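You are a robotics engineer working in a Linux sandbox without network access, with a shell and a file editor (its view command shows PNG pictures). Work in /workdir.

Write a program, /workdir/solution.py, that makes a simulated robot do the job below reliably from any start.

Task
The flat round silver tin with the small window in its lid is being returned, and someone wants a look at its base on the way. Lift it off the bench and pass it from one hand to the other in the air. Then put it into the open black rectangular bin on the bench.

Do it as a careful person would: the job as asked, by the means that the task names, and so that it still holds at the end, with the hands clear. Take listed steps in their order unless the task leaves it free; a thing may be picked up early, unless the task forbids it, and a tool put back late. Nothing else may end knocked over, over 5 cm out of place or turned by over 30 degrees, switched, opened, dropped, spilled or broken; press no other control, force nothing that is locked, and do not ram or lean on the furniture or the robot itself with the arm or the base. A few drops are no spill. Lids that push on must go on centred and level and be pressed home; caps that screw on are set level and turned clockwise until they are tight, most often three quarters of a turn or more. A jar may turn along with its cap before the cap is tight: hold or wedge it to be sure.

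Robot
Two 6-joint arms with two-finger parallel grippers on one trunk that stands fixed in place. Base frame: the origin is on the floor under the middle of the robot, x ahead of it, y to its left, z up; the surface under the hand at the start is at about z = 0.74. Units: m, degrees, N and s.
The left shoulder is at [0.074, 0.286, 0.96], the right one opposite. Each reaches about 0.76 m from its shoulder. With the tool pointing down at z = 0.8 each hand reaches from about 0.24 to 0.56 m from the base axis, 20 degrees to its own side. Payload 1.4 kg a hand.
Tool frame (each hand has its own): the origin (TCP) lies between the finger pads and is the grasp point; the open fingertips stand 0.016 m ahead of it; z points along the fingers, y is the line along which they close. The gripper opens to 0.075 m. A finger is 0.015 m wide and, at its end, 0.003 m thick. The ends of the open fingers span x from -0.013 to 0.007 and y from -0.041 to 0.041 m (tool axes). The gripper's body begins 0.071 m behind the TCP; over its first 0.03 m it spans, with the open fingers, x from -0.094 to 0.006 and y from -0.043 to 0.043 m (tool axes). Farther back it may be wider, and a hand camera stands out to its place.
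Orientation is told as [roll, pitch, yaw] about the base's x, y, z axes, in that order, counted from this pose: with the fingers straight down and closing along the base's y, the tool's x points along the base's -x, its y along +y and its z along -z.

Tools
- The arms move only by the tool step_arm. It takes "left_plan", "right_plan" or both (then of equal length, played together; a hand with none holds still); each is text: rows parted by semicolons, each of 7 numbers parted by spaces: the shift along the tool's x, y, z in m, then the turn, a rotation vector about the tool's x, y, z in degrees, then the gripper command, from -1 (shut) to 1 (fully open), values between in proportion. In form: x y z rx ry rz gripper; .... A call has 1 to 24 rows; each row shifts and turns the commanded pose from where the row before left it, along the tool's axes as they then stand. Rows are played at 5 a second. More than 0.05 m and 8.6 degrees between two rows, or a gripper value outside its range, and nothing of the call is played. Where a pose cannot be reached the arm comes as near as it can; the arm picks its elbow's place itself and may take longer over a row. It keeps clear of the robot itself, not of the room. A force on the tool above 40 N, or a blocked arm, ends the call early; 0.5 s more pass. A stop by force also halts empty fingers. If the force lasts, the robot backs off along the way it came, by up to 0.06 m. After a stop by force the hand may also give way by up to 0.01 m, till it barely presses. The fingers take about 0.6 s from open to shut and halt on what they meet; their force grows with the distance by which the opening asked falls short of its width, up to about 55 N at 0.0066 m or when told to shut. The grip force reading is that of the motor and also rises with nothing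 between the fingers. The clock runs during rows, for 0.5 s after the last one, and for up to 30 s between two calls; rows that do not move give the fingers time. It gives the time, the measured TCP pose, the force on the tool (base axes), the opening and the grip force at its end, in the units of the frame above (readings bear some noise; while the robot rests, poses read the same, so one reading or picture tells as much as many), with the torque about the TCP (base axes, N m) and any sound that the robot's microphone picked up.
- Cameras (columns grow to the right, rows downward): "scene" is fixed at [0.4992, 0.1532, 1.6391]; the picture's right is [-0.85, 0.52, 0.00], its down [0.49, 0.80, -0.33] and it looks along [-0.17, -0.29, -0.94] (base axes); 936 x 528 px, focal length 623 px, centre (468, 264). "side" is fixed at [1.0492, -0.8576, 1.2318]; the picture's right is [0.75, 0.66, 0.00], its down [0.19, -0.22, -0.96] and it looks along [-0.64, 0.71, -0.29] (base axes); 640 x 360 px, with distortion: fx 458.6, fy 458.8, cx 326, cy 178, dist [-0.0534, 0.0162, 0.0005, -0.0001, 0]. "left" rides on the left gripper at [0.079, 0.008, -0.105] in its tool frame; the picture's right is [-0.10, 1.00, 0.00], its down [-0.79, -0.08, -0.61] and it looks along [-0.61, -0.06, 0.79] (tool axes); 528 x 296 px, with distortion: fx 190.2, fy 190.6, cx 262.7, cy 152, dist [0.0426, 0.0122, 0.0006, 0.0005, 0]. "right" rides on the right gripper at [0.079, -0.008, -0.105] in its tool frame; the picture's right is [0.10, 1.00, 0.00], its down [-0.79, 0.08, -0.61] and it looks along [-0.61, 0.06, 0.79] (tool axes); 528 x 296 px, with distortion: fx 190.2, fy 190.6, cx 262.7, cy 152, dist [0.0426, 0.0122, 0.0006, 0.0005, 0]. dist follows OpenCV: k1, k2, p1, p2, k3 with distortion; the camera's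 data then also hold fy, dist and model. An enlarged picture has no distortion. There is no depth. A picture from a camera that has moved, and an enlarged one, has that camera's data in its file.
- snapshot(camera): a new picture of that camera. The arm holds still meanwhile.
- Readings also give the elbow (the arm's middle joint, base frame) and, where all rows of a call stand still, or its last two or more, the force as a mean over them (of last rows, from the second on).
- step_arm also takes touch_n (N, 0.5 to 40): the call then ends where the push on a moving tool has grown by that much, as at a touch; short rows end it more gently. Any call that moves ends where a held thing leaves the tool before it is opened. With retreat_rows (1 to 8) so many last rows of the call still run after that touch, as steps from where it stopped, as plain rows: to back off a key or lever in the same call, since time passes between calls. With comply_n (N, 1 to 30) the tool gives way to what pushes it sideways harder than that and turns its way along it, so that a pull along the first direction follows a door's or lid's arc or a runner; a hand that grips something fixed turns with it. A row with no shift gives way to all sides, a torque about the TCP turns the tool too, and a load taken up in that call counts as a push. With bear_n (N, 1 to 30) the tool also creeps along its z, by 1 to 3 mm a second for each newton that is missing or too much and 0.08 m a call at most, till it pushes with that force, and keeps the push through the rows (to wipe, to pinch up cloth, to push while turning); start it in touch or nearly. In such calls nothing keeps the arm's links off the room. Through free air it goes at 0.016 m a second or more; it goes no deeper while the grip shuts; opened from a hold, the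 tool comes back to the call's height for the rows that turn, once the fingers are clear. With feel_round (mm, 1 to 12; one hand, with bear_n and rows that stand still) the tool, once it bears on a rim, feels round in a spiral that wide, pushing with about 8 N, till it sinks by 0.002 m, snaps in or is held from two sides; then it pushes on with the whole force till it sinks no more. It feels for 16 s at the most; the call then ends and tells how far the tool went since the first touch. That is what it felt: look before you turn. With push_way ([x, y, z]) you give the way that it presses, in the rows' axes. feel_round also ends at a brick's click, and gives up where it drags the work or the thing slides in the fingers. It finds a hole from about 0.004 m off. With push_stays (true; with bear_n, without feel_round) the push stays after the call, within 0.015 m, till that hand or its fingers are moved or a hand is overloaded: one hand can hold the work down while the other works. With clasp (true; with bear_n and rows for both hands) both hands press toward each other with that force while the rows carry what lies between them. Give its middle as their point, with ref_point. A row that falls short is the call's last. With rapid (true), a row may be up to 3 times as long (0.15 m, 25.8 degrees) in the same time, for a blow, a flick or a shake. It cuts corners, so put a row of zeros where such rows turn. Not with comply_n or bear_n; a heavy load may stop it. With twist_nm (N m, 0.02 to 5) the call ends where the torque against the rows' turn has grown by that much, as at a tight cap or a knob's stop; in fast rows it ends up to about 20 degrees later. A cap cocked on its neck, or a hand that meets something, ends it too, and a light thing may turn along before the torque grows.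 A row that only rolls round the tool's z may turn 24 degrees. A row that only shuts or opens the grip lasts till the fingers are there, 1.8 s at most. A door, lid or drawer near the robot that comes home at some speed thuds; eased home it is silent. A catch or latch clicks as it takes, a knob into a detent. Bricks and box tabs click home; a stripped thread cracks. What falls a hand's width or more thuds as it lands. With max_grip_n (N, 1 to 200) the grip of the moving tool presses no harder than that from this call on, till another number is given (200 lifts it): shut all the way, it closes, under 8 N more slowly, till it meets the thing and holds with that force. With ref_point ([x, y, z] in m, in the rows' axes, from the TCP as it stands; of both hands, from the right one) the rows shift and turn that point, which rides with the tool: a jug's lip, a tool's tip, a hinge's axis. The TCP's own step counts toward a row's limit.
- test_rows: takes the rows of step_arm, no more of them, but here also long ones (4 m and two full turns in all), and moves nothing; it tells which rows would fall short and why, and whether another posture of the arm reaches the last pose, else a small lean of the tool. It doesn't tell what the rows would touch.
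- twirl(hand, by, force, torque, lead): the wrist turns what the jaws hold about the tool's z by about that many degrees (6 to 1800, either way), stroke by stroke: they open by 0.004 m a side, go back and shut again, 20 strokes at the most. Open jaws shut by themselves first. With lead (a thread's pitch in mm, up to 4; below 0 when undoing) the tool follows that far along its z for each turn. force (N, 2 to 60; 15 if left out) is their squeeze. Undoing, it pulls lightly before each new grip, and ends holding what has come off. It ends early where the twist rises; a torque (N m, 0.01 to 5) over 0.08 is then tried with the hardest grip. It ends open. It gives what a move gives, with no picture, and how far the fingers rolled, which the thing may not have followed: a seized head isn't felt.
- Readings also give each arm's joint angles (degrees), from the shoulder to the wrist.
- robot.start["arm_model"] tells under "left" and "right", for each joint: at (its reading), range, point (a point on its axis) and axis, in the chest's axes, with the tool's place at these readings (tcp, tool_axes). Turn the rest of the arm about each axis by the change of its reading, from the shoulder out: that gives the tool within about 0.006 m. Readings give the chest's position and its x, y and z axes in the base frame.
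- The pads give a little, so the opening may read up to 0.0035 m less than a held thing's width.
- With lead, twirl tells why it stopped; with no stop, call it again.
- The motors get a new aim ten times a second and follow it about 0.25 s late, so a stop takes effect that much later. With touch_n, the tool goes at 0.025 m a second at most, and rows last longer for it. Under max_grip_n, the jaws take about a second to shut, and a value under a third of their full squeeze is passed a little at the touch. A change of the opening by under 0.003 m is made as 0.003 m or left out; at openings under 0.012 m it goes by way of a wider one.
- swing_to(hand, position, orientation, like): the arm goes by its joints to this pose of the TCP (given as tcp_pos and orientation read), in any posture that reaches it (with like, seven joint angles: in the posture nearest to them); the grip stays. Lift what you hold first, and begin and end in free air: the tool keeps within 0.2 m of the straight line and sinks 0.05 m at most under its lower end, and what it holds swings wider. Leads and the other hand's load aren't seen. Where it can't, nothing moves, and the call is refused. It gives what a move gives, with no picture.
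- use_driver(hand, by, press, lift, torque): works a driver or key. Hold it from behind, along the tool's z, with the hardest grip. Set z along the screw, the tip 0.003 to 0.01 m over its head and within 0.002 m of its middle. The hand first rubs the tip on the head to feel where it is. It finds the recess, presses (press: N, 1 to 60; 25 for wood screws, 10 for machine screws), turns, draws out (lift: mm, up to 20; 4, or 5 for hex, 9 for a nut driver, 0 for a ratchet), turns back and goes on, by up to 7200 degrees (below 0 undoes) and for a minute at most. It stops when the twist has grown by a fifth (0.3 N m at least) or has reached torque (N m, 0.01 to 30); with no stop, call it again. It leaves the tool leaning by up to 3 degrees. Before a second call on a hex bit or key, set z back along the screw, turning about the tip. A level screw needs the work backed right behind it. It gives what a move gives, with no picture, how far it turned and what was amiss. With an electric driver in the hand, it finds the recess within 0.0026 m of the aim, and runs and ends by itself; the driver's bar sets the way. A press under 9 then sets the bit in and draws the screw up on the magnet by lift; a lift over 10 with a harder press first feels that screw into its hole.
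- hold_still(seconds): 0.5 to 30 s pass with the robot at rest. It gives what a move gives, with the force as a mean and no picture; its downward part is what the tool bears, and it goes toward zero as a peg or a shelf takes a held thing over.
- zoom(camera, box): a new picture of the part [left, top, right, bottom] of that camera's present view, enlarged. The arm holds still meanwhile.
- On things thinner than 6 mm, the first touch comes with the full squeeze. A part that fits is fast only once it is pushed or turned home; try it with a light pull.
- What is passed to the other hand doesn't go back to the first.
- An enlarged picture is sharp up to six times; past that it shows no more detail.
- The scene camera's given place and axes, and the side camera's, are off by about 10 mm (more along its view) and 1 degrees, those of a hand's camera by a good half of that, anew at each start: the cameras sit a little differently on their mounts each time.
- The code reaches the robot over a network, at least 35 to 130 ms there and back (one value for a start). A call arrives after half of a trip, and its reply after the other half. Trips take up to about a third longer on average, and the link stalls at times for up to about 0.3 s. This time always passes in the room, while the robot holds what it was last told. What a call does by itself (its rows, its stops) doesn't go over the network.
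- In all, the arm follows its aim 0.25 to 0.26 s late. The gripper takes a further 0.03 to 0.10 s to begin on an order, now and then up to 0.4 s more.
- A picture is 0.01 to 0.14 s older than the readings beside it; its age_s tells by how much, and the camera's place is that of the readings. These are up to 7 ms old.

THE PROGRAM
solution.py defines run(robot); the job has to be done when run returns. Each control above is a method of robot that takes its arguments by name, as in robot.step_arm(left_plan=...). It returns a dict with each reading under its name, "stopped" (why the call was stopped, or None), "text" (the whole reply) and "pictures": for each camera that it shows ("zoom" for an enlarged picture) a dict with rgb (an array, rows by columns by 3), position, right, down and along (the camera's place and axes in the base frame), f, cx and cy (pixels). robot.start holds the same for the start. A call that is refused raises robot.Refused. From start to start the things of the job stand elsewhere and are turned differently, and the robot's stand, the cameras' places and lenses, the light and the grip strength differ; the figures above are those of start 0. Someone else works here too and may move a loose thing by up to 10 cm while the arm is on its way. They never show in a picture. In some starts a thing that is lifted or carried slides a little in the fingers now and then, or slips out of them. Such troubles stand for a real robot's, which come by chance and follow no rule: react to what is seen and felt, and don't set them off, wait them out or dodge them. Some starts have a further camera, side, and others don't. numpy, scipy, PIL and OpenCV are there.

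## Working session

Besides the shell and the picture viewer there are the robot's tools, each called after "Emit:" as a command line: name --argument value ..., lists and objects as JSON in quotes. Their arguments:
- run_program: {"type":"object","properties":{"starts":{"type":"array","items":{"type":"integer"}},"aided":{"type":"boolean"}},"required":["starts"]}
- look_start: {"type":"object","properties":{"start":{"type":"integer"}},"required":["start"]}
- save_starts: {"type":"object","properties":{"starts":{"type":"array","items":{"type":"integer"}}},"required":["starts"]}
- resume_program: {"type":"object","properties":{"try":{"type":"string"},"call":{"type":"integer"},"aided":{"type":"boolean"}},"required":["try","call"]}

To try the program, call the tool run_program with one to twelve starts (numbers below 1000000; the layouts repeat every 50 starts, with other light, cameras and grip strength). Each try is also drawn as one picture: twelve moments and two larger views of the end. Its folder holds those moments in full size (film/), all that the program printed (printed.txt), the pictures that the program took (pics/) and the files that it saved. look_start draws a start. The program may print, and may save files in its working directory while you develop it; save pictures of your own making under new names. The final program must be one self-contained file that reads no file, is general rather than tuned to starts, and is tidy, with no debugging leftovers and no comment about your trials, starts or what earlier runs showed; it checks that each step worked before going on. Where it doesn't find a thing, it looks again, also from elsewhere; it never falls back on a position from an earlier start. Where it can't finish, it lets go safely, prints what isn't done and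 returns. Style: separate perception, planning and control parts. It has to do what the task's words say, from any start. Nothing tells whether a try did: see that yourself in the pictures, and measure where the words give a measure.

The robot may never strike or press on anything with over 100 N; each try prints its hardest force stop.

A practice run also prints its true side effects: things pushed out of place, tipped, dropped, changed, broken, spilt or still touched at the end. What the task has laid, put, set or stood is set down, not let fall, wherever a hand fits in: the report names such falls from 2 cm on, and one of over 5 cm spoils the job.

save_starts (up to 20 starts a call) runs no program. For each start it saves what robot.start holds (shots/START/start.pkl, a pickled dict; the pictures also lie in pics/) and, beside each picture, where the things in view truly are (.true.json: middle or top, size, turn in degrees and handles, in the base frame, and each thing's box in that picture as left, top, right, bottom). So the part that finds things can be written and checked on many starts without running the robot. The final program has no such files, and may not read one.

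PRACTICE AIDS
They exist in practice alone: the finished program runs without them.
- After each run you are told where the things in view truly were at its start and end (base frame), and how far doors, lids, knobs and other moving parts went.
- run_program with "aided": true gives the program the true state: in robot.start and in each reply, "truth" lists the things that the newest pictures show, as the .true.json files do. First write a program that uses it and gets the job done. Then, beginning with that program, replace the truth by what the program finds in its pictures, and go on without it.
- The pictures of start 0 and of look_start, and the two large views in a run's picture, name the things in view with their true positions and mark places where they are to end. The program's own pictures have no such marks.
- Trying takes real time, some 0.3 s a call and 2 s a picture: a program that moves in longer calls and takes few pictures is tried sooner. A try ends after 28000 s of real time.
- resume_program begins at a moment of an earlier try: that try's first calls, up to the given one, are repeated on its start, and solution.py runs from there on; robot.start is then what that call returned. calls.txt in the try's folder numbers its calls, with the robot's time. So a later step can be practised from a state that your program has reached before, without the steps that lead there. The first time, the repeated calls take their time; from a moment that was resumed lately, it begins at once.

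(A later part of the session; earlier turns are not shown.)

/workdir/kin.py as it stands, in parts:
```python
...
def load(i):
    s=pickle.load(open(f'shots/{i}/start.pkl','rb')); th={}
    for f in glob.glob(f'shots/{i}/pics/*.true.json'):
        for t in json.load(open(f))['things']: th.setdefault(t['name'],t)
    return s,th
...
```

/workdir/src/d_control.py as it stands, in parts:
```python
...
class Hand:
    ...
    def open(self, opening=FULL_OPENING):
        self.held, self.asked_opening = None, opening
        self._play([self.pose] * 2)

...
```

Emit:
run_program --starts '[0,1,3,4,6,7,8,11,12,13,14,15]' --aided true

```text
start 0: the program ran to its end; ended at 19 s after 19 calls; force stops 0; side effects: none; picture: runs/006_start0/film.png
truly, at the start (base frame, m): desiccant tin middle [0.361, -0.252, 0.752], turned -98.0 degrees; returns bin middle [0.542, 0.061, 0.775], turned -11.0 degrees; lithium cell middle [0.518, -0.37, 0.749], turned -83.0 degrees; lithium cell middle [0.562, -0.37, 0.749], turned -88.0 degrees; keystone jack middle [0.516, -0.47, 0.755], turned -98.0 degrees; lithium cell middle [0.606, -0.37, 0.749], turned -93.0 degrees; keystone jack middle [0.517, -0.501, 0.755], turned -107.0 degrees; keystone jack middle [0.568, -0.472, 0.755], turned -108.0 degrees; lithium cell middle [0.65, -0.37, 0.749], turned -98.0 degrees; white test lead middle [0.501, 0.324, 0.743]; keystone jack middle [0.566, -0.505, 0.755], turned -97.0 degrees; keystone jack middle [0.521, -0.537, 0.755], turned -114.0 degrees; jacks bin middle [0.565, -0.51, 0.762], turned -90.0 degrees
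truly, at the end (base frame, m): desiccant tin middle [0.303, -0.289, 0.752], turned -99.0 degrees; returns bin middle [0.542, 0.061, 0.775], turned -11.0 degrees; lithium cell middle [0.518, -0.37, 0.749], turned -83.0 degrees; lithium cell middle [0.562, -0.37, 0.749], turned -88.0 degrees; white test lead middle [0.501, 0.324, 0.743]; keystone jack middle [0.516, -0.47, 0.755], turned -98.0 degrees; lithium cell middle [0.606, -0.37, 0.749], turned -93.0 degrees; white lead second plug middle [0.482, 0.473, 0.746], turned 0.0 degrees; white lead first plug middle [0.522, 0.448, 0.746], turned 0.0 degrees; keystone jack middle [0.517, -0.501, 0.755], turned -107.0 degrees; keystone jack middle [0.568, -0.472, 0.755], turned -108.0 degrees; green test lead middle [0.571, 0.324, 0.743]; lithium cell middle [0.65, -0.37, 0.749], turned -98.0 degrees; green lead second plug middle [0.552, 0.473, 0.746], turned 0.0 degrees; keystone jack middle [0.566, -0.505, 0.755], turned -97.0 degrees; keystone jack middle [0.521, -0.537, 0.755], turned -114.0 degrees
truly, parts that move: cable tester test button slides from 0 (shut) to 3 (open) mm: -0 at the start, -0 to -0 on the way, -0 at the end; cable tester power switch turns from -24 (shut) to 24 (open) degrees: -24 at the start, -24 to -24 on the way, -24 at the end
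Traceback (most recent call last):
  File "solution.py", line 940, in run
    _run(_Proxy(robot))
    ~~~~^^^^^^^^^^^^^^^
  File "solution.py", line 840, in run
    right.travel(plan_showing(right.arm, right.held))
                 ~~~~~~~~~~~~^^^^^^^^^^^^^^^^^^^^^^^
  File "solution.py", line 608, in plan_showing
    tool = Pose(SHOWING_PLACE, turn("zyz", [spin, -90, heading])) * held.inverse()
                                                                    ^^^^^^^^^^^^
AttributeError: 'NoneType' object has no attribute 'inverse'

start 1: the program ran to its end; ended at 19 s after 19 calls; force stops 0; side effects: none; picture: runs/006_start1/film.png
truly, at the start (base frame, m): desiccant tin middle [0.488, -0.237, 0.752], turned 61.0 degrees; returns bin middle [0.435, 0.135, 0.775], turned 115.0 degrees; keystone jack middle [0.567, -0.451, 0.755], turned -107.0 degrees; keystone jack middle [0.571, -0.487, 0.755], turned -114.0 degrees; keystone jack middle [0.566, -0.42, 0.755], turned -98.0 degrees; lithium cell middle [0.568, -0.32, 0.749], turned -83.0 degrees; keystone jack middle [0.616, -0.455, 0.755], turned -97.0 degrees; jacks bin middle [0.615, -0.46, 0.762], turned -90.0 degrees; keystone jack middle [0.62, -0.491, 0.755], turned -65.0 degrees
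truly, at the end (base frame, m): desiccant tin middle [0.579, -0.239, 0.752], turned 60.0 degrees; returns bin middle [0.435, 0.135, 0.775], turned 115.0 degrees; lithium cell middle [0.568, -0.32, 0.749], turned -83.0 degrees; lithium cell middle [0.612, -0.32, 0.749], turned -88.0 degrees; lithium cell middle [0.656, -0.32, 0.749], turned -93.0 degrees; keystone jack middle [0.566, -0.42, 0.755], turned -98.0 degrees; keystone jack middle [0.567, -0.451, 0.755], turned -107.0 degrees; keystone jack middle [0.618, -0.422, 0.755], turned -108.0 degrees; lithium cell middle [0.7, -0.32, 0.749], turned -98.0 degrees; keystone jack middle [0.616, -0.455, 0.755], turned -97.0 degrees; jacks bin middle [0.615, -0.46, 0.762], turned -90.0 degrees; keystone jack middle [0.571, -0.487, 0.755], turned -114.0 degrees; keystone jack middle [0.62, -0.491, 0.755], turned -65.0 degrees; white test lead middle [0.551, 0.374, 0.743]; cell tester test button middle [0.8, -0.34, 0.778], slid to -0.0 (shut 0.0, open 0.003); white lead second plug middle [0.532, 0.523, 0.746], turned 0.0 degrees
truly, parts that move: insert press power switch turns from -24 (shut) to 24 (open) degrees: -24 at the start, -24 to -24 on the way, -24 at the end; cell tester test button slides from 0 (shut) to 3 (open) mm: -0 at the start, -0 to -0 on the way, -0 at the end
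Traceback (most recent call last):
  File "solution.py", line 940, in run
    _run(_Proxy(robot))
    ~~~~^^^^^^^^^^^^^^^
  File "solution.py", line 840, in run
    right.travel(plan_showing(right.arm, right.held))
                 ~~~~~~~~~~~~^^^^^^^^^^^^^^^^^^^^^^^
  File "solution.py", line 608, in plan_showing
    tool = Pose(SHOWING_PLACE, turn("zyz", [spin, -90, heading])) * held.inverse()
                                                                    ^^^^^^^^^^^^
AttributeError: 'NoneType' object has no attribute 'inverse'

start 3: the program ran to its end; ended at 24 s after 25 calls; force stops 0; side effects: none; picture: runs/006_start3/film.png
truly, at the start (base frame, m): desiccant tin middle [0.678, -0.264, 0.752], turned -30.0 degrees; returns bin middle [0.571, -0.037, 0.775], turned 13.0 degrees; lithium cell middle [0.568, -0.37, 0.749], turned -83.0 degrees; lithium cell middle [0.612, -0.37, 0.749], turned -88.0 degrees; keystone jack middle [0.566, -0.47, 0.755], turned -98.0 degrees; keystone jack middle [0.567, -0.501, 0.755], turned -107.0 degrees; lithium cell middle [0.656, -0.37, 0.749], turned -93.0 degrees
truly, at the end (base frame, m): desiccant tin middle [0.678, -0.264, 0.752], turned -30.0 degrees; returns bin middle [0.571, -0.037, 0.775], turned 13.0 degrees; lithium cell middle [0.656, -0.37, 0.749], turned -93.0 degrees; lithium cell middle [0.612, -0.37, 0.749], turned -88.0 degrees; lithium cell middle [0.7, -0.37, 0.749], turned -98.0 degrees; lithium cell middle [0.568, -0.37, 0.749], turned -83.0 degrees; cell tester test button middle [0.8, -0.39, 0.778], slid to -0.0 (shut 0.0, open 0.003); pack charger middle [0.83, -0.19, 0.77], turned -90.0 degrees; keystone jack middle [0.618, -0.472, 0.755], turned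 -108.0 degrees; keystone jack middle [0.566, -0.47, 0.755], turned -98.0 degrees; cell tester middle [0.84, -0.39, 0.76], turned -90.0 degrees; insert press power switch middle [0.734, -0.028, 0.795], turned to -24.0 degrees (shut -24.0, open 24.0); keystone jack middle [0.616, -0.505, 0.755], turned -97.0 degrees; keystone jack middle [0.567, -0.501, 0.755], turned -107.0 degrees; jacks bin middle [0.615, -0.51, 0.762], turned -90.0 degrees; keystone jack middle [0.62, -0.541, 0.755], turned -65.0 degrees
truly, parts that move: cable tester test button slides from 0 (shut) to 3 (open) mm: -0 at the start, -0 to -0 on the way, -0 at the end; cell tester test button slides from 0 (shut) to 3 (open) mm: -0 at the start, -0 to -0 on the way, -0 at the end; insert press power switch turns from -24 (shut) to 24 (open) degrees: -24 at the start, -24 to -24 on the way, -24 at the end
Traceback (most recent call last):
  File "solution.py", line 940, in run
    _run(_Proxy(robot))
    ~~~~^^^^^^^^^^^^^^^
  File "solution.py", line 840, in run
    right.travel(plan_showing(right.arm, right.held))
                 ~~~~~~~~~~~~^^^^^^^^^^^^^^^^^^^^^^^
  File "solution.py", line 608, in plan_showing
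    tool = Pose(SHOWING_PLACE, turn("zyz", [spin, -90, heading])) * held.inverse()
                                                                    ^^^^^^^^^^^^
AttributeError: 'NoneType' object has no attribute 'inverse'

start 4: the program ran to its end; ended at 68 s after 58 calls; force stops 0; side effects: none; picture: runs/006_start4/film.png
truly, at the start (base frame, m): desiccant tin middle [0.447, -0.308, 0.752], turned -118.0 degrees; returns bin middle [0.421, 0.12, 0.775], turned -82.0 degrees; keystone jack middle [0.566, -0.47, 0.755], turned -98.0 degrees; keystone jack middle [0.567, -0.501, 0.755], turned -107.0 degrees; keystone jack middle [0.571, -0.537, 0.755], turned -114.0 degrees; lithium cell middle [0.568, -0.37, 0.749], turned -83.0 degrees
truly, at the end (base frame, m): desiccant tin middle [0.406, 0.097, 0.756], turned -28.0 degrees; returns bin middle [0.421, 0.12, 0.775], turned -82.0 degrees; white test lead middle [0.551, 0.324, 0.743]; lithium cell middle [0.568, -0.37, 0.749], turned -83.0 degrees; white lead second plug middle [0.532, 0.473, 0.746], turned 0.0 degrees; white lead first plug middle [0.572, 0.448, 0.746], turned 0.0 degrees; keystone jack middle [0.566, -0.47, 0.755], turned -98.0 degrees; lithium cell middle [0.612, -0.37, 0.749], turned -88.0 degrees; keystone jack middle [0.567, -0.501, 0.755], turned -107.0 degrees; green test lead middle [0.621, 0.324, 0.743]; green lead second plug middle [0.602, 0.473, 0.746], turned 0.0 degrees; keystone jack middle [0.571, -0.537, 0.755], turned -114.0 degrees; keystone jack middle [0.618, -0.472, 0.755], turned -108.0 degrees; lithium cell middle [0.656, -0.37, 0.749], turned -93.0 degrees; green lead first plug middle [0.642, 0.448, 0.746], turned 0.0 degrees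; keystone jack middle [0.616, -0.505, 0.755], turned -97.0 degrees
truly, parts that move: cable tester test button slides from 0 (shut) to 3 (open) mm: -0 at the start, -0 to -0 on the way, -0 at the end; insert press power switch turns from -24 (shut) to 24 (open) degrees: -24 at the start, -24 to -24 on the way, -24 at the end; insert press handle slides from 0 (shut) to 62 (open) mm: -0 at the start, -0 to -0 on the way, -0 at the end

start 6: the program ran to its end; ended at 73 s after 62 calls; force stops 0; side effects: none; picture: runs/006_start6/film.png
truly, at the start (base frame, m): desiccant tin middle [0.445, -0.19, 0.752], turned -87.0 degrees; returns bin middle [0.471, 0.028, 0.775], turned 109.0 degrees; lithium cell middle [0.568, -0.37, 0.749], turned -83.0 degrees; lithium cell middle [0.612, -0.37, 0.749], turned -88.0 degrees; keystone jack middle [0.566, -0.47, 0.755], turned -98.0 degrees; lithium cell middle [0.656, -0.37, 0.749], turned -93.0 degrees; keystone jack middle [0.567, -0.501, 0.755], turned -107.0 degrees
truly, at the end (base frame, m): desiccant tin middle [0.451, 0.046, 0.756], turned -42.0 degrees; returns bin middle [0.47, 0.03, 0.775], turned 109.0 degrees; white test lead middle [0.551, 0.324, 0.743]; lithium cell middle [0.568, -0.37, 0.749], turned -83.0 degrees; white lead second plug middle [0.532, 0.473, 0.746], turned 0.0 degrees; keystone jack middle [0.566, -0.47, 0.755], turned -98.0 degrees; white lead first plug middle [0.572, 0.448, 0.746], turned 0.0 degrees; lithium cell middle [0.612, -0.37, 0.749], turned -88.0 degrees; keystone jack middle [0.567, -0.501, 0.755], turned -107.0 degrees; green test lead middle [0.621, 0.324, 0.743]; keystone jack middle [0.571, -0.537, 0.755], turned -114.0 degrees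; keystone jack middle [0.618, -0.472, 0.755], turned -108.0 degrees; lithium cell middle [0.656, -0.37, 0.749], turned -93.0 degrees; keystone jack middle [0.616, -0.505, 0.755], turned -97.0 degrees; jacks bin middle [0.615, -0.51, 0.762], turned -90.0 degrees; green lead first plug middle [0.642, 0.448, 0.746], turned 0.0 degrees
truly, parts that move: insert press power switch turns from -24 (shut) to 24 (open) degrees: -24 at the start, -24 to -24 on the way, -24 at the end; insert press handle slides from 0 (shut) to 62 (open) mm: -0 at the start, -0 to -0 on the way, -0 at the end

start 7: the program ran to its end; ended at 64 s after 51 calls; force stops 0; side effects: desiccant is still touched; picture: runs/006_start7/film.png
truly, at the start (base frame, m): desiccant tin middle [0.551, -0.213, 0.752], turned 6.0 degrees; returns bin middle [0.479, 0.161, 0.775], turned -96.0 degrees; keystone jack middle [0.567, -0.451, 0.755], turned -107.0 degrees; keystone jack middle [0.571, -0.487, 0.755], turned -114.0 degrees; keystone jack middle [0.566, -0.42, 0.755], turned -98.0 degrees; lithium cell middle [0.568, -0.32, 0.749], turned -83.0 degrees; keystone jack middle [0.616, -0.455, 0.755], turned -97.0 degrees; jacks bin middle [0.615, -0.46, 0.762], turned -90.0 degrees; keystone jack middle [0.62, -0.491, 0.755], turned -65.0 degrees; keystone jack middle [0.618, -0.422, 0.755], turned -108.0 degrees
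truly, at the end (base frame, m): desiccant tin middle [0.47, 0.17, 0.841], turned 59.0 degrees; returns bin middle [0.479, 0.16, 0.775], turned -96.0 degrees; white test lead middle [0.551, 0.374, 0.743]; green test lead middle [0.621, 0.374, 0.743]; insert press power switch middle [0.734, 0.022, 0.795], turned to -24.0 degrees (shut -24.0, open 24.0); lithium cell middle [0.568, -0.32, 0.749], turned -83.0 degrees; keystone jack middle [0.566, -0.42, 0.755], turned -98.0 degrees; keystone jack middle [0.567, -0.451, 0.755], turned -107.0 degrees; insert press handle middle [0.803, 0.09, 0.957], slid to -0.0 (shut 0.0, open 0.062); insert press middle [0.81, 0.09, 0.885], turned -90.0 degrees; keystone jack middle [0.571, -0.487, 0.755], turned -114.0 degrees; lithium cell middle [0.612, -0.32, 0.749], turned -88.0 degrees; tester remote middle [0.77, 0.4, 0.758], turned -90.0 degrees; keystone jack middle [0.618, -0.422, 0.755], turned -108.0 degrees; keystone jack middle [0.616, -0.455, 0.755], turned -97.0 degrees; jacks bin middle [0.615, -0.46, 0.762], turned -90.0 degrees
truly, parts that move: cell tester test button slides from 0 (shut) to 3 (open) mm: -0 at the start, -0 to -0 on the way, -0 at the end; insert press power switch turns from -24 (shut) to 24 (open) degrees: -24 at the start, -24 to -24 on the way, -24 at the end; insert press handle slides from 0 (shut) to 62 (open) mm: -0 at the start, -0 to -0 on the way, -0 at the end
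Traceback (most recent call last):
  File "solution.py", line 940, in run
    _run(_Proxy(robot))
    ~~~~^^^^^^^^^^^^^^^
  File "solution.py", line 871, in run
    left.settle(placing.station(bin_pose, 0.085), 0.002)
    ~~~~~~~~~~~^^^^^^^^^^^^^^^^^^^^^^^^^^^^^^^^^^^^^^^^^
  File "solution.py", line 756, in settle
    raise Setback(f"the {self.side} arm can't get to where it is needed")
<run_path>.Setback: the left arm can't get to where it is needed

start 8: the program ran to its end; ended at 67 s after 60 calls; force stops 0; side effects: none; picture: runs/006_start8/film.png
truly, at the start (base frame, m): desiccant tin middle [0.424, -0.207, 0.752], turned 100.0 degrees; returns bin middle [0.523, 0.111, 0.775], turned 104.0 degrees; lithium cell middle [0.518, -0.27, 0.749], turned -83.0 degrees; keystone jack middle [0.516, -0.37, 0.755], turned -98.0 degrees; lithium cell middle [0.562, -0.27, 0.749], turned -88.0 degrees; keystone jack middle [0.517, -0.401, 0.755], turned -107.0 degrees; keystone jack middle [0.568, -0.372, 0.755], turned -108.0 degrees; lithium cell middle [0.606, -0.27, 0.749], turned -93.0 degrees; keystone jack middle [0.521, -0.437, 0.755], turned -114.0 degrees; keystone jack middle [0.566, -0.405, 0.755], turned -97.0 degrees; jacks bin middle [0.565, -0.41, 0.762], turned -90.0 degrees; keystone jack middle [0.57, -0.441, 0.755], turned -65.0 degrees; lithium cell middle [0.65, -0.27, 0.749], turned -98.0 degrees; insert press power switch middle [0.684, 0.072, 0.795], turned to -24.0 degrees (shut -24.0, open 24.0); white test lead middle [0.501, 0.424, 0.743]; insert press handle middle [0.753, 0.14, 0.957], slid to -0.0 (shut 0.0, open 0.062)
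truly, at the end (base frame, m): desiccant tin middle [0.516, 0.08, 0.756], turned -178.0 degrees; returns bin middle [0.523, 0.111, 0.775], turned 104.0 degrees; keystone jack middle [0.516, -0.37, 0.755], turned -98.0 degrees; keystone jack middle [0.517, -0.401, 0.755], turned -107.0 degrees; lithium cell middle [0.518, -0.27, 0.749], turned -83.0 degrees; white test lead middle [0.501, 0.424, 0.743]; keystone jack middle [0.521, -0.437, 0.755], turned -114.0 degrees; keystone jack middle [0.568, -0.372, 0.755], turned -108.0 degrees; lithium cell middle [0.562, -0.27, 0.749], turned -88.0 degrees; keystone jack middle [0.566, -0.405, 0.755], turned -97.0 degrees; jacks bin middle [0.565, -0.41, 0.762], turned -90.0 degrees; keystone jack middle [0.57, -0.441, 0.755], turned -65.0 degrees; green test lead middle [0.571, 0.424, 0.743]; lithium cell middle [0.606, -0.27, 0.749], turned -93.0 degrees; white lead second plug middle [0.482, 0.573, 0.746], turned 0.0 degrees; white lead first plug middle [0.522, 0.548, 0.746], turned 0.0 degrees
truly, parts that move: insert press power switch turns from -24 (shut) to 24 (open) degrees: -24 at the start, -24 to -24 on the way, -24 at the end; insert press handle slides from 0 (shut) to 62 (open) mm: -0 at the start, -0 to -0 on the way, -0 at the end; cell tester test button slides from 0 (shut) to 3 (open) mm: -0 at the start, -0 to -0 on the way, -0 at the end

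start 11: the program ran to its end; ended at 17 s after 16 calls; force stops 0; side effects: none; picture: runs/006_start11/film.png
truly, at the start (base frame, m): desiccant tin middle [0.588, -0.224, 0.752], turned -95.0 degrees; returns bin middle [0.432, 0.212, 0.775], turned 174.0 degrees; keystone jack middle [0.567, -0.451, 0.755], turned -107.0 degrees; keystone jack middle [0.566, -0.42, 0.755], turned -98.0 degrees; keystone jack middle [0.571, -0.487, 0.755], turned -114.0 degrees; lithium cell middle [0.568, -0.32, 0.749], turned -83.0 degrees; keystone jack middle [0.616, -0.455, 0.755], turned -97.0 degrees; jacks bin middle [0.615, -0.46, 0.762], turned -90.0 degrees; white test lead middle [0.551, 0.374, 0.743]; keystone jack middle [0.618, -0.422, 0.755], turned -108.0 degrees; keystone jack middle [0.62, -0.491, 0.755], turned -65.0 degrees
truly, at the end (base frame, m): desiccant tin middle [0.582, -0.188, 0.752], turned -91.0 degrees; returns bin middle [0.432, 0.212, 0.775], turned 174.0 degrees; lithium cell middle [0.568, -0.32, 0.749], turned -83.0 degrees; lithium cell middle [0.612, -0.32, 0.749], turned -88.0 degrees; lithium cell middle [0.656, -0.32, 0.749], turned -93.0 degrees; lithium cell middle [0.7, -0.32, 0.749], turned -98.0 degrees; keystone jack middle [0.566, -0.42, 0.755], turned -98.0 degrees; keystone jack middle [0.618, -0.422, 0.755], turned -108.0 degrees; keystone jack middle [0.567, -0.451, 0.755], turned -107.0 degrees; keystone jack middle [0.616, -0.455, 0.755], turned -97.0 degrees; cell tester test button middle [0.8, -0.34, 0.778], slid to -0.0 (shut 0.0, open 0.003); jacks bin middle [0.615, -0.46, 0.762], turned -90.0 degrees; pack charger middle [0.83, -0.14, 0.77], turned -90.0 degrees; keystone jack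 middle [0.571, -0.487, 0.755], turned -114.0 degrees; keystone jack middle [0.62, -0.491, 0.755], turned -65.0 degrees; insert press power switch middle [0.734, 0.022, 0.795], turned to -24.0 degrees (shut -24.0, open 24.0)
truly, parts that move: cell tester test button slides from 0 (shut) to 3 (open) mm: -0 at the start, -0 to -0 on the way, -0 at the end; insert press power switch turns from -24 (shut) to 24 (open) degrees: -24 at the start, -24 to -24 on the way, -24 at the end
Traceback (most recent call last):
  File "solution.py", line 940, in run
    _run(_Proxy(robot))
    ~~~~^^^^^^^^^^^^^^^
  File "solution.py", line 840, in run
    right.travel(plan_showing(right.arm, right.held))
                 ~~~~~~~~~~~~^^^^^^^^^^^^^^^^^^^^^^^
  File "solution.py", line 608, in plan_showing
    tool = Pose(SHOWING_PLACE, turn("zyz", [spin, -90, heading])) * held.inverse()
                                                                    ^^^^^^^^^^^^
AttributeError: 'NoneType' object has no attribute 'inverse'

start 12: the program ran to its end; ended at 21 s after 21 calls; force stops 0; side effects: none; picture: runs/006_start12/film.png
truly, at the start (base frame, m): desiccant tin middle [0.413, -0.073, 0.752], turned -82.0 degrees; returns bin middle [0.524, 0.102, 0.775], turned 37.0 degrees; keystone jack middle [0.571, -0.437, 0.755], turned -114.0 degrees; keystone jack middle [0.567, -0.401, 0.755], turned -107.0 degrees; keystone jack middle [0.566, -0.37, 0.755], turned -98.0 degrees; jacks bin middle [0.615, -0.41, 0.762], turned -90.0 degrees; keystone jack middle [0.616, -0.405, 0.755], turned -97.0 degrees; keystone jack middle [0.62, -0.441, 0.755], turned -65.0 degrees; lithium cell middle [0.568, -0.27, 0.749], turned -83.0 degrees; keystone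 jack middle [0.618, -0.372, 0.755], turned -108.0 degrees; dead cells bin middle [0.615, -0.555, 0.762], turned -90.0 degrees; white test lead middle [0.551, 0.424, 0.743]
truly, at the end (base frame, m): desiccant tin middle [0.368, -0.101, 0.752], turned -83.0 degrees; returns bin middle [0.524, 0.102, 0.775], turned 37.0 degrees; lithium cell middle [0.568, -0.27, 0.749], turned -83.0 degrees; lithium cell middle [0.612, -0.27, 0.749], turned -88.0 degrees; white test lead middle [0.551, 0.424, 0.743]; lithium cell middle [0.656, -0.27, 0.749], turned -93.0 degrees; keystone jack middle [0.566, -0.37, 0.755], turned -98.0 degrees; insert press power switch middle [0.734, 0.072, 0.795], turned to -24.0 degrees (shut -24.0, open 24.0); lithium cell middle [0.7, -0.27, 0.749], turned -98.0 degrees; keystone jack middle [0.567, -0.401, 0.755], turned -107.0 degrees; keystone jack middle [0.618, -0.372, 0.755], turned -108.0 degrees; green test lead middle [0.621, 0.424, 0.743]; white lead second plug middle [0.532, 0.573, 0.746], turned 0.0 degrees; white lead first plug middle [0.572, 0.548, 0.746], turned 0.0 degrees; keystone jack middle [0.616, -0.405, 0.755], turned -97.0 degrees; jacks bin middle [0.615, -0.41, 0.762], turned -90.0 degrees
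truly, parts that move: insert press power switch turns from -24 (shut) to 24 (open) degrees: -24 at the start, -24 to -24 on the way, -24 at the end
Traceback (most recent call last):
  File "solution.py", line 940, in run
    _run(_Proxy(robot))
    ~~~~^^^^^^^^^^^^^^^
  File "solution.py", line 840, in run
    right.travel(plan_showing(right.arm, right.held))
                 ~~~~~~~~~~~~^^^^^^^^^^^^^^^^^^^^^^^
  File "solution.py", line 608, in plan_showing
    tool = Pose(SHOWING_PLACE, turn("zyz", [spin, -90, heading])) * held.inverse()
                                                                    ^^^^^^^^^^^^
AttributeError: 'NoneType' object has no attribute 'inverse'

start 13: the program ran to its end; ended at 26 s after 25 calls; force stops 0; side effects: none; picture: runs/006_start13/film.png
truly, at the start (base frame, m): desiccant tin middle [0.593, -0.063, 0.752], turned 125.0 degrees; returns bin middle [0.536, 0.09, 0.775], turned -103.0 degrees; lithium cell middle [0.568, -0.37, 0.749], turned -83.0 degrees
truly, at the end (base frame, m): desiccant tin middle [0.593, -0.063, 0.752], turned 125.0 degrees; returns bin middle [0.536, 0.09, 0.775], turned -103.0 degrees; insert press power switch middle [0.734, -0.028, 0.795], turned to -24.0 degrees (shut -24.0, open 24.0); insert press handle middle [0.803, 0.04, 0.957], slid to -0.0 (shut 0.0, open 0.062); insert press middle [0.81, 0.04, 0.885], turned -90.0 degrees; pack charger middle [0.83, -0.19, 0.77], turned -90.0 degrees; white test lead middle [0.551, 0.324, 0.743]; lithium cell middle [0.568, -0.37, 0.749], turned -83.0 degrees; lithium cell middle [0.612, -0.37, 0.749], turned -88.0 degrees; lithium cell middle [0.656, -0.37, 0.749], turned -93.0 degrees; white lead second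 plug middle [0.532, 0.473, 0.746], turned 0.0 degrees; lithium cell middle [0.7, -0.37, 0.749], turned -98.0 degrees; green test lead middle [0.621, 0.324, 0.743]; cell tester test button middle [0.8, -0.39, 0.778], slid to -0.0 (shut 0.0, open 0.003); insert press cord middle [0.955, -0.038, 0.765]; keystone jack middle [0.566, -0.47, 0.755], turned -98.0 degrees
truly, parts that move: cable tester test button slides from 0 (shut) to 3 (open) mm: -0 at the start, -0 to -0 on the way, -0 at the end; insert press power switch turns from -24 (shut) to 24 (open) degrees: -24 at the start, -24 to -24 on the way, -24 at the end; insert press handle slides from 0 (shut) to 62 (open) mm: -0 at the start, -0 to -0 on the way, -0 at the end; cell tester test button slides from 0 (shut) to 3 (open) mm: -0 at the start, -0 to -0 on the way, -0 at the end
Traceback (most recent call last):
  File "solution.py", line 940, in run
    _run(_Proxy(robot))
    ~~~~^^^^^^^^^^^^^^^
  File "solution.py", line 840, in run
    right.travel(plan_showing(right.arm, right.held))
                 ~~~~~~~~~~~~^^^^^^^^^^^^^^^^^^^^^^^
  File "solution.py", line 608, in plan_showing
    tool = Pose(SHOWING_PLACE, turn("zyz", [spin, -90, heading])) * held.inverse()
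                                                                    ^^^^^^^^^^^^
AttributeError: 'NoneType' object has no attribute 'inverse'

start 14: the program ran to its end; ended at 25 s after 26 calls; force stops 0; side effects: none; picture: runs/006_start14/film.png
truly, at the start (base frame, m): desiccant tin middle [0.618, -0.155, 0.752], turned 98.0 degrees; returns bin middle [0.453, 0.071, 0.775], turned 79.0 degrees; lithium cell middle [0.568, -0.32, 0.749], turned -83.0 degrees; white test lead middle [0.551, 0.374, 0.743]; lithium cell middle [0.612, -0.32, 0.749], turned -88.0 degrees; keystone jack middle [0.566, -0.42, 0.755], turned -98.0 degrees
truly, at the end (base frame, m): desiccant tin middle [0.618, -0.155, 0.752], turned 98.0 degrees; returns bin middle [0.453, 0.071, 0.775], turned 79.0 degrees; lithium cell middle [0.568, -0.32, 0.749], turned -83.0 degrees; lithium cell middle [0.612, -0.32, 0.749], turned -88.0 degrees; lithium cell middle [0.656, -0.32, 0.749], turned -93.0 degrees; lithium cell middle [0.7, -0.32, 0.749], turned -98.0 degrees; insert press power switch middle [0.734, 0.022, 0.795], turned to -24.0 degrees (shut -24.0, open 24.0); pack charger middle [0.83, -0.14, 0.77], turned -90.0 degrees; keystone jack middle [0.566, -0.42, 0.755], turned -98.0 degrees; keystone jack middle [0.618, -0.422, 0.755], turned -108.0 degrees; cell tester test button middle [0.8, -0.34, 0.778], slid to -0.0 (shut 0.0, open 0.003); white test lead middle [0.551, 0.374, 0.743]; keystone jack middle [0.567, -0.451, 0.755], turned -107.0 degrees; keystone jack middle [0.616, -0.455, 0.755], turned -97.0 degrees; insert press handle middle [0.803, 0.09, 0.957], slid to -0.0 (shut 0.0, open 0.062); jacks bin middle [0.615, -0.46, 0.762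], turned -90.0 degrees
truly, parts that move: insert press power switch turns from -24 (shut) to 24 (open) degrees: -24 at the start, -24 to -24 on the way, -24 at the end; cell tester test button slides from 0 (shut) to 3 (open) mm: -0 at the start, -0 to -0 on the way, -0 at the end; insert press handle slides from 0 (shut) to 62 (open) mm: -0 at the start, -0 to -0 on the way, -0 at the end
Traceback (most recent call last):
  File "solution.py", line 940, in run
    _run(_Proxy(robot))
    ~~~~^^^^^^^^^^^^^^^
  File "solution.py", line 840, in run
    right.travel(plan_showing(right.arm, right.held))
                 ~~~~~~~~~~~~^^^^^^^^^^^^^^^^^^^^^^^
  File "solution.py", line 608, in plan_showing
    tool = Pose(SHOWING_PLACE, turn("zyz", [spin, -90, heading])) * held.inverse()
                                                                    ^^^^^^^^^^^^
AttributeError: 'NoneType' object has no attribute 'inverse'

start 15: the program ran to its end; ended at 25 s after 25 calls; force stops 0; side effects: none; picture: runs/006_start15/film.png
truly, at the start (base frame, m): desiccant tin middle [0.644, -0.152, 0.752], turned -54.0 degrees; returns bin middle [0.555, 0.098, 0.775], turned 101.0 degrees
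truly, at the end (base frame, m): desiccant tin middle [0.649, -0.152, 0.752], turned -52.0 degrees; returns bin middle [0.555, 0.098, 0.775], turned 101.0 degrees; lithium cell middle [0.618, -0.27, 0.749], turned -83.0 degrees; lithium cell middle [0.662, -0.27, 0.749], turned -88.0 degrees; lithium cell middle [0.706, -0.27, 0.749], turned -93.0 degrees; lithium cell middle [0.75, -0.27, 0.749], turned -98.0 degrees; keystone jack middle [0.616, -0.37, 0.755], turned -98.0 degrees; keystone jack middle [0.668, -0.372, 0.755], turned -108.0 degrees; keystone jack middle [0.617, -0.401, 0.755], turned -107.0 degrees; cell tester test button middle [0.85, -0.29, 0.778], slid to -0.0 (shut 0.0, open 0.003); keystone jack middle [0.666, -0.405, 0.755], turned -97.0 degrees; pack charger middle [0.88, -0.09, 0.77], turned -90.0 degrees; insert press power switch middle [0.784, 0.072, 0.795], turned to -24.0 degrees (shut -24.0, open 24.0); jacks bin middle [0.665, -0.41, 0.762], turned -90.0 degrees; keystone jack middle [0.621, -0.438, 0.755], turned -114.0 degrees; keystone jack middle [0.67, -0.441, 0.755], turned -65.0 degrees
truly, parts that move: cell tester test button slides from 0 (shut) to 3 (open) mm: -0 at the start, -0 to -0 on the way, -0 at the end; insert press power switch turns from -24 (shut) to 24 (open) degrees: -24 at the start, -24 to -24 on the way, -24 at the end
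Traceback (most recent call last):
  File "solution.py", line 940, in run
    _run(_Proxy(robot))
    ~~~~^^^^^^^^^^^^^^^
  File "solution.py", line 840, in run
    right.travel(plan_showing(right.arm, right.held))
                 ~~~~~~~~~~~~^^^^^^^^^^^^^^^^^^^^^^^
  File "solution.py", line 608, in plan_showing
    tool = Pose(SHOWING_PLACE, turn("zyz", [spin, -90, heading])) * held.inverse()
                                                                    ^^^^^^^^^^^^
AttributeError: 'NoneType' object has no attribute 'inverse'
```

```bash
cd /workdir && for i in 0 1 3 11 12 13 14 15; do echo "== $i"; grep -E "##|snapshot" runs/006_start$i/dev.txt | grep -v "## scene" | sed -E "s/hand=\((\[[^]]*\]).*skew/at \1 skew/; s/ bin \[.*//; s/snapshot \{'camera': 'right'\}//; s/np.float64//g; s/yaw -?[0-9.]+//" | tr -s ' ' | awk '/^ *[0-9]+ /{printf "%s", $0; next}{print}' | cut -c1-200; done
```

```text
== 0
 3 tin [0.361, -0.252, 0.752] tilt 0## pick look at [ 332.4 -261.4 871.5] skew [0. 0. 0.] seen=([ 363.9 -255.9 757.5] z[-1.4 1.7 57.3] ) sight 1.00 fit 0.69
 4 tin [0.361, -0.252, 0.752] tilt 0## pick pick=Pick(heading=(38.92254819797495), tilt=(35.0))
 10 tin [0.303, -0.289, 0.752] tilt 0## pick look at [ 331.7 -275.6 793.6] skew [-1.6 1.2 0.8] seen=None
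 12 tin [0.303, -0.289, 0.752] tilt 0## pick look at [ 332.1 -275.2 793.9] skew [-1.6 1.2 0.8] seen=None
## reached ok=True gap=[ 0.3 -0.6 1.8]
 15 tin [0.303, -0.289, 0.752] tilt 0## shut ok=False w=0.0000
 19 tin [0.303, -0.289, 0.752] tilt 0
== 1
 3 tin [0.488, -0.237, 0.752] tilt 0## pick look at [ 456.4 -246. 867.7] skew [0. 0. 0.] seen=([ 486.4 -238.1 752.5] z[-0. 0.1 57.3] ) sight 1.00 fit 0.72
 4 tin [0.488, -0.237, 0.752] tilt 0## pick pick=Pick(heading=(8.294350224702814), tilt=(35.0))
 10 tin [0.579, -0.239, 0.752] tilt 0## pick look at [ 449.6 -243.6 788.2] skew [-0.1 0. 0. ] seen=None
 12 tin [0.579, -0.239, 0.752] tilt 0## pick look at [ 451.2 -242.9 788.9] skew [-0.1 0. 0. ] seen=None
## reached ok=True gap=[ 2.5 -0.3 4.7]
 15 tin [0.579, -0.239, 0.752] tilt 0## shut ok=False w=0.0000
 19 tin [0.579, -0.239, 0.752] tilt 0
== 3
 3 tin [0.678, -0.264, 0.752] tilt 0## pick look at [ 626.9 -271.2 868.8] skew [0. 0. 0.] seen=([ 671.1 -267.8 742.2] z[ 3.4 0.8 57.2] ) sight 1.00 fit 0.74
 4 tin [0.678, -0.264, 0.752] tilt 0## pick pick=Pick(heading=(3.13817221181409), tilt=(37.5))
 10 tin [0.678, -0.264, 0.752] tilt 0## pick look at [ 639.6 -268.3 775.7] skew [-0.5 -3.5 0.3] seen=([ 679.5 -264.1 745.2] z[ 0.2 -0.3 57.3] ) sight 1.00 fit 0.83
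 15 tin [0.678, -0.264, 0.752] tilt 0## pick look at [ 644.1 -265.8 783.8] skew [-0.3 -3.7 0.2] seen=([ 680.1 -264.7 745.1] z[-0.2 0. 57.3] ) sight 1.00 fit 0.82
## reached ok=False gap=[-6. -0.1 35.8]
 21 tin [0.678, -0.264, 0.752] tilt 0## shut ok=False w=0.0000
 25 tin [0.678, -0.264, 0.752] tilt 0
== 11
 3 tin [0.588, -0.224, 0.752] tilt 0## pick look at [ 540.9 -228. 871.4] skew [0. 0. 0.] seen=([ 588.5 -220.4 758.1] z[-1.2 -2.1 57.3] ) sight 1.00 fit 0.72
 4 tin [0.588, -0.224, 0.752] tilt 0## pick pick=Pick(heading=(8.176928627151286), tilt=(35.0))
 7 tin [0.55, -0.182, 0.752] tilt 0## pick look at [ 550.9 -229.9 795.1] skew [ 1.5 1.5 -1.1] seen=None
 9 tin [0.537, -0.167, 0.752] tilt 0## pick look at [ 550.6 -229.7 794. ] skew [ 1.5 1.5 -1.1] seen=None
## reached ok=True gap=[16.5 -2.9 7.7]
 12 tin [0.569, -0.162, 0.753] tilt 0## shut ok=False w=0.0000
 16 tin [0.582, -0.188, 0.752] tilt 0
== 12
 3 tin [0.413, -0.073, 0.752] tilt 0## pick look at [365.8 -98.6 871.7] skew [0. 0. 0.] seen=([411.8 -65.7 761.8] z[-1.5 -2.8 57.2] ) sight 1.00 fit 0.83
 4 tin [0.413, -0.073, 0.752] tilt 0## pick pick=Pick(heading=(33.251331776258354), tilt=(35.0))
 8 tin [0.368, -0.101, 0.752] tilt 0## pick look at [379.3 -91.1 795.2] skew [ 1.2 2.8 -0.9] seen=None
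 13 tin [0.368, -0.101, 0.752] tilt 0## pick look at [376.4 -92.3 794. ] skew [ 1.2 2.8 -0.9] seen=None
## reached ok=True gap=[5.3 0.9 5.1]
 17 tin [0.368, -0.101, 0.752] tilt 0## shut ok=False w=0.0000
 21 tin [0.368, -0.101, 0.752] tilt 0
== 13
 3 tin [0.593, -0.063, 0.752] tilt 0## pick look at [ 565.1 -118. 866.8] skew [0. 0. 0.] seen=([598.5 -57.6 766.5] z[-3.1 -2.6 57.2] ) sight 1.00 fit 0.78
 4 tin [0.593, -0.063, 0.752] tilt 0## pick pick=Pick(heading=(64.04213029127425), tilt=(37.5))
 10 tin [0.593, -0.063, 0.752] tilt 0## pick look at [576.5 -94.6 798. ] skew [-1.3 3.7 1. ] seen=([590.6 -57.1 763.9] z[ 0.4 -0.1 57.3] ) sight 1.00 fit 0.89
 15 tin [0.593, -0.063, 0.752] tilt 0## pick look at [573.5 -90.3 798.3] skew [-1. 3.6 0.7] seen=([590.9 -57.3 764.9] z[-0.2 0.3 57.3] ) sight 1.00 fit 0.90
## reached ok=False gap=[-1.5 0.9 31.4]
 21 tin [0.593, -0.063, 0.752] tilt 0## shut ok=False w=0.0000
 25 tin [0.593, -0.063, 0.752] tilt 0
== 14
 3 tin [0.618, -0.155, 0.752] tilt 0## pick look at [ 571.1 -164.2 867.3] skew [0. 0. 0.] seen=([ 617.4 -157.3 753.6] z[-0.1 0.7 57.3] ) sight 1.00 fit 0.81
 4 tin [0.618, -0.155, 0.752] tilt 0## pick pick=Pick(heading=(14.521606207520644), tilt=(35.0))
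 10 tin [0.618, -0.155, 0.752] tilt 0## pick look at [ 580.7 -166. 786.9] skew [-0.6 -0. 0.4] seen=([ 618.8 -155.9 752.4] z[-0.4 -0.2 57.3] ) sight 1.00 fit 0.85
 14 tin [0.618, -0.155, 0.752] tilt 0## pick look at [ 583.9 -165.1 788.4] skew [-0.5 0.4 0.4] seen=([ 618.1 -155.1 752.6] z[ 0.1 -0. 57.3] ) sight 1.00 fit 0.85
## reached ok=False gap=[-1.1 -0.5 34.3]
 22 tin [0.618, -0.155, 0.752] tilt 0## shut ok=False w=0.0000
 26 tin [0.618, -0.155, 0.752] tilt 0
== 15
 3 tin [0.644, -0.152, 0.752] tilt 0## pick look at [ 590.9 -176.3 868.8] skew [0. 0. 0.] seen=([ 642.1 -154. 745.4] z[ 2.1 0.8 57.3] ) sight 1.00 fit 0.76
 4 tin [0.644, -0.152, 0.752] tilt 0## pick pick=Pick(heading=(14.133868704437665), tilt=(35.0))
 10 tin [0.644, -0.152, 0.752] tilt 0## pick look at [ 612.7 -160.8 784.2] skew [-0.3 -2.2 0.2] seen=([ 644.1 -152.8 746.5] z[ 0.6 0.2 57.3] ) sight 1.00 fit 0.81
 15 tin [0.644, -0.152, 0.752] tilt 0## pick look at [ 609.6 -160.9 783.4] skew [-0.3 -2.8 0.2] seen=([ 644.9 -152.7 747.4] z[ 0.1 -0.1 57.3] ) sight 1.00 fit 0.79
## reached ok=False gap=[ 0.8 -0.6 18.6]
 21 tin [0.644, -0.152, 0.752] tilt 0## shut ok=False w=0.0000
 25 tin [0.649, -0.152, 0.752] tilt 0
```

```bash
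cd /workdir && for i in 3 14 15; do echo "== $i"; grep -E "touch_n" runs/006_start$i/dev.txt | cut -c1-330; done; echo; sed -n 5,24p runs/006_start11/dev.txt | grep -v '##' | cut -c1-200;  echo; tail -12 runs/006_start7/dev.txt | cut -c1-330; python3 - <<'EOF'
import pickle
log=pickle.load(open('runs/006_start14/log.pkl','rb'))
for n,k,r in log:
    if 'touch_n' in k: print(r['text']); break
EOF
```

```text
== 3
 17 t 15.0 step r rows 9 {'touch_n': 10} at [ 646.  -266.7  783.6] F [2.0, -0.6, 0.2] w 75.0/75.0 q [ 3 60 63 22 90  0] {'stopped': "stopped in row 3 (right hand): the force on the tool changed by as much as was asked; the commanded pose now lies on the row's line, as far along as the tool got", 'stopped in row 3 (right hand)': 
 18 t 16.1 step r rows 9 {'touch_n': 10} at [ 645.7 -267.2  780.1] F [4.4, 0.5, -0.2] w 75.0/75.0 q [ 3 61 62 23 90  0] {'stopped': "stopped in row 3 (right hand): the force on the tool changed by as much as was asked; the commanded pose now lies on the row's line, as far along as the tool got", 'stopped in row 3 (right hand)': 
 19 t 17.2 step r rows 9 {'touch_n': 10} at [ 647.3 -266.8  779.3] F [3.1, 0.1, -1.0] w 75.0/75.0 q [ 3 61 62 23 90  0] {'stopped': "stopped in row 3 (right hand): the force on the tool changed by as much as was asked; the commanded pose now lies on the row's line, as far along as the tool got", 'stopped in row 3 (right hand)': 
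 20 t 18.3 step r rows 8 {'touch_n': 10} at [ 648.8 -266.3  778.8] F [2.2, 0.1, -1.2] w 75.0/75.0 q [ 3 62 61 23 90  0] {'stopped': "stopped in row 2 (right hand): the force on the tool changed by as much as was asked; the commanded pose now lies on the row's line, as far along as the tool got", 'stopped in row 2 (right hand)': 
== 14
 18 t 15.7 step r rows 9 {'touch_n': 10} at [ 590.5 -162.   794.1] F [2.2, 0.8, -0.3] w 75.0/75.0 q [15 49 83 12 90  0] {'stopped': "stopped in row 3 (right hand): the force on the tool changed by as much as was asked; the commanded pose now lies on the row's line, as far along as the tool got", 'stopped in row 3 (right hand)': 
 19 t 16.8 step r rows 9 {'touch_n': 10} at [ 593.1 -161.2  792.6] F [2.0, 1.4, -0.2] w 75.0/75.0 q [15 50 82 12 90  0] {'stopped': "stopped in row 3 (right hand): the force on the tool changed by as much as was asked; the commanded pose now lies on the row's line, as far along as the tool got", 'stopped in row 3 (right hand)': 
 20 t 18.1 step r rows 8 {'touch_n': 10} at [ 591.8 -161.9  788.6] F [-1.8, -1.0, -0.2] w 75.0/75.0 q [15 50 82 12 90  0] {'stopped': "stopped in row 3 (right hand): the force on the tool changed by as much as was asked; the commanded pose now lies on the row's line, as far along as the tool got", 'stopped in row 3 (right hand)'
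 21 t 19.1 step r rows 8 {'touch_n': 10} at [ 594.3 -160.8  789.3] F [2.9, 0.5, 0.3] w 75.0/75.0 q [15 51 81 13 91  0] {'stopped': "stopped in row 3 (right hand): the force on the tool changed by as much as was asked; the commanded pose now lies on the row's line, as far along as the tool got", 'stopped in row 3 (right hand)': "
== 15
 17 t 15.1 step r rows 9 {'touch_n': 10} at [ 613.3 -162.1  785.6] F [-2.4, 0.1, 0.4] w 75.1/75.1 q [14 57 68 22 90  0] {'stopped': "stopped in row 3 (right hand): the force on the tool changed by as much as was asked; the commanded pose now lies on the row's line, as far along as the tool got", 'stopped in row 3 (right hand)': 
 18 t 17.1 step r rows 9 {'touch_n': 10} at [ 629.1 -156.3  772.4] F [4.9, 0.7, -1.7] w 75.1/75.1 q [14 63 59 25 90  0] {'stopped': "stopped in row 7 (right hand): the force on the tool changed by as much as was asked; the commanded pose now lies on the row's line, as far along as the tool got", 'stopped in row 7 (right hand)': 
 19 t 18.2 step r rows 5 {'touch_n': 10} at [ 630.1 -155.6  773.4] F [-5.3, -0.9, -0.2] w 75.1/75.1 q [14 63 59 25 90  0] {'stopped': "stopped in row 3 (right hand): the force on the tool changed by as much as was asked; the commanded pose now lies on the row's line, as far along as the tool got", 'stopped in row 3 (right hand)'
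 20 t 19.1 step r rows 5 {'touch_n': 10} at [ 631.1 -155.5  772.3] F [1.1, 0.0, 0.2] w 75.1/75.1 q [14 63 59 25 90  0] {'stopped': "stopped in row 2 (right hand): the force on the tool changed by as much as was asked; the commanded pose now lies on the row's line, as far along as the tool got", 'stopped in row 2 (right hand)': "

  4 snapshot {'camera': 'right'} tin [0.588, -0.224, 0.752] yaw -95.0 tilt 0 bin [0.432, 0.212, 0.775] yaw 174.0 tilt 0
  5 zoom {'camera': 'right', 'box': [203, 23, 323, 113]} tin [0.588, -0.224, 0.752] yaw -95.0 tilt 0 bin [0.432, 0.212, 0.775] yaw 174.0 tilt 0
  6 t  6.9 step r rows 2  at [ 551.1 -230.   795. ] F [1.0, -0.3, 3.1] w 75.0/75.0 q [  8  39 101   3  88   0] 
  7 snapshot {'camera': 'right'} tin [0.55, -0.182, 0.752] yaw -95.0 tilt 0 bin [0.432, 0.212, 0.775] yaw 174.0 tilt 0
  8 t  7.7 step r rows 1  at [ 550.5 -229.8  794. ] F [-0.7, 0.8, 2.6] w 75.0/75.0 q [  8  39 101   3  88   1] 
  9 snapshot {'camera': 'right'} tin [0.537, -0.167, 0.752] yaw -94.0 tilt 0 bin [0.432, 0.212, 0.775] yaw 174.0 tilt 0
 10 t  8.5 step r rows 1  at [ 550.4 -229.5  793.5] F [0.0, -0.1, 1.1] w 75.0/75.0 q [  8  39 102   3  88   1] 
 11 t 10.8 step r rows 9 {'touch_n': 10} at [ 590.3 -221.1  782.5] F [-5.9, -0.6, 5.3] w 75.0/75.0 q [ 8 47 92  2 87  1] 
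 12 snapshot {'camera': 'right'} tin [0.569, -0.162, 0.753] yaw -84.0 tilt 0 bin [0.432, 0.212, 0.775] yaw 174.0 tilt 0
 13 t 14.1 step r rows 1 {'max_grip_n': 35} at [ 593.8 -216.6  783.1] F [-4.8, 0.5, 4.8] w 75.0/0.0 q [ 8 47 92  2 86  1] 
 14 t 15.1 hold r rows 1 {'seconds': 0.5} at [ 593.8 -216.6  783.1] F [-5.2, 0.1, 5.0] w 75.0/0.0 q [ 8 47 92  2 86  1] 
 15 t 16.5 step r rows 4  at [ 585.7 -220.8  880.9] F [-1.0, -1.1, -3.2] w 75.0/0.0 q [ 8 39 79 27 87  1] 
 16 snapshot {'camera': 'right'} tin [0.582, -0.188, 0.752] yaw -91.0 tilt 0 bin [0.432, 0.212, 0.775] yaw 174.0 tilt 0

 43 t 54.8 step l rows 1  at [440.  106.8 894.4] F [3.4, -2.0, 0.2] w 24.4/74.8 q [ 31   8 143 -22 114 108] 
 44 snapshot {'camera': 'left'} tin [0.453, 0.109, 0.87] yaw 168.0 tilt 39 bin [0.479, 0.161, 0.775] yaw -96.0 tilt 0
## bin look hand=([439.8 106.6 895.1] z[ 47.   -0.5 -32.7] yaw -91) skew [0. 0. 0.] seen=([468.2 163.7 730.2] z[ 0.2  2.9 57.2] yaw 176) sight 0.75 fit 0.52
## placing room=0.0140 tilt=45.0000
 45 t 58.7 step l rows 12  at [441.  166.4 863.7] F [-5.7, -2.2, -0.3] w 24.4/74.8 q [  1  33 102  32  46  20] 
 46 t 59.5 step l rows 1  at [438.7 167.4 858.9] F [-7.5, -2.0, 0.2] w 24.4/74.8 q [  1  35 100  35  46  20] 
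 47 snapshot {'camera': 'left'} tin [0.437, 0.16, 0.853] yaw 85.0 tilt 44 bin [0.479, 0.16, 0.775] yaw -96.0 tilt 0
## bin look hand=([439.  167.6 858.4] z[  8.7 -39.8 -40.3] yaw -168) skew [ 0.1 -1.7  2.4] seen=([494.9 156.7 735.1] z[-6.4 -1.6 56.9] yaw 84) sight 0.65 fit 0.84
 48 t 61.5 step l rows 13  at [470.1 172.6 845.6] F [-13.7, -1.3, 0.4] w 24.4/74.8 q [  4  64  49  82  46 -26] {'left hand out of reach, approached as far as the arm can': 'row 6 (row 6: joint 4 at its end (1 is at the shoulder); short by 0.004 m and 7.0 degrees)'}
 49 t 62.3 step l rows 8  at [475.3 172.1 848.8] F [1.5, -0.6, 0.3] w 24.4/74.8 q [  4  64  47  82  46 -27] {'left hand out of reach, approached as far as the arm can': 'row 1 (row 1: joint 4 at its end (1 is at the shoulder); short by 0.003 m and 7.0 degrees)'}
 50 t 63.1 step l rows 8  at [475.3 172.1 848.6] F [-1.3, -1.5, -0.6] w 24.4/74.8 q [  4  64  47  82  46 -27] {'left hand out of reach, approached as far as the arm can': 'row 1 (row 1: joint 4 at its end (1 is at the shoulder); short by 0.002 m and 7.0 degrees)'}
 51 t 63.8 step l rows 8  at [473.3 172.3 846. ] F [-1.7, -1.7, -0.6] w 24.4/74.8 q [  4  64  48  82  46 -28] {'left hand out of reach, approached as far as the arm can': 'row 1 (row 1: joint 4 at its end (1 is at the shoulder); short by 0.002 m and 7.0 degrees)'}
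t: 15.7
left_tcp_pos: [0.3307, 0.3307, 0.9807]
left_orientation: [0.5, -14.4, 0.3]
left_wrist_force: [-0.2, -0.3, 0.3]
left_wrist_torque: [0.0, 0.0, -0.02]
left_grip_width: 0.075
left_finger_force: 0.1
left_joint angles: [-6.1, -3.8, 0.0, 107.3, 62.1, 89.1, -5.7]
left_elbow: [0.0628, 0.3, 1.223]
right_tcp_pos: [0.5905, -0.162, 0.7941]
right_orientation: [-0.6, -36.2, 14.9]
right_wrist_force: [2.2, 0.8, -0.3]
right_wrist_torque: [-0.02, -0.01, -0.03]
right_grip_width: 0.075
right_finger_force: 0.2
right_joint angles: [14.8, 49.1, 0.0, 82.9, 11.9, 90.5, -0.1]
right_elbow: [0.2719, -0.244, 1.1328]
right joints allow a turn about the tool's z of: [120.0, -120.0]
chest position: [0.0001, -0.0001, 0.9599]
chest axes: [[1.0, 0.0, 0.0], [0.0, 1.0, 0.0], [0.0, 0.0, 1.0]]
stopped in row 3 (right hand): the force on the tool changed by as much as was asked; the commanded pose now lies on the row's line, as far along as the tool got
```

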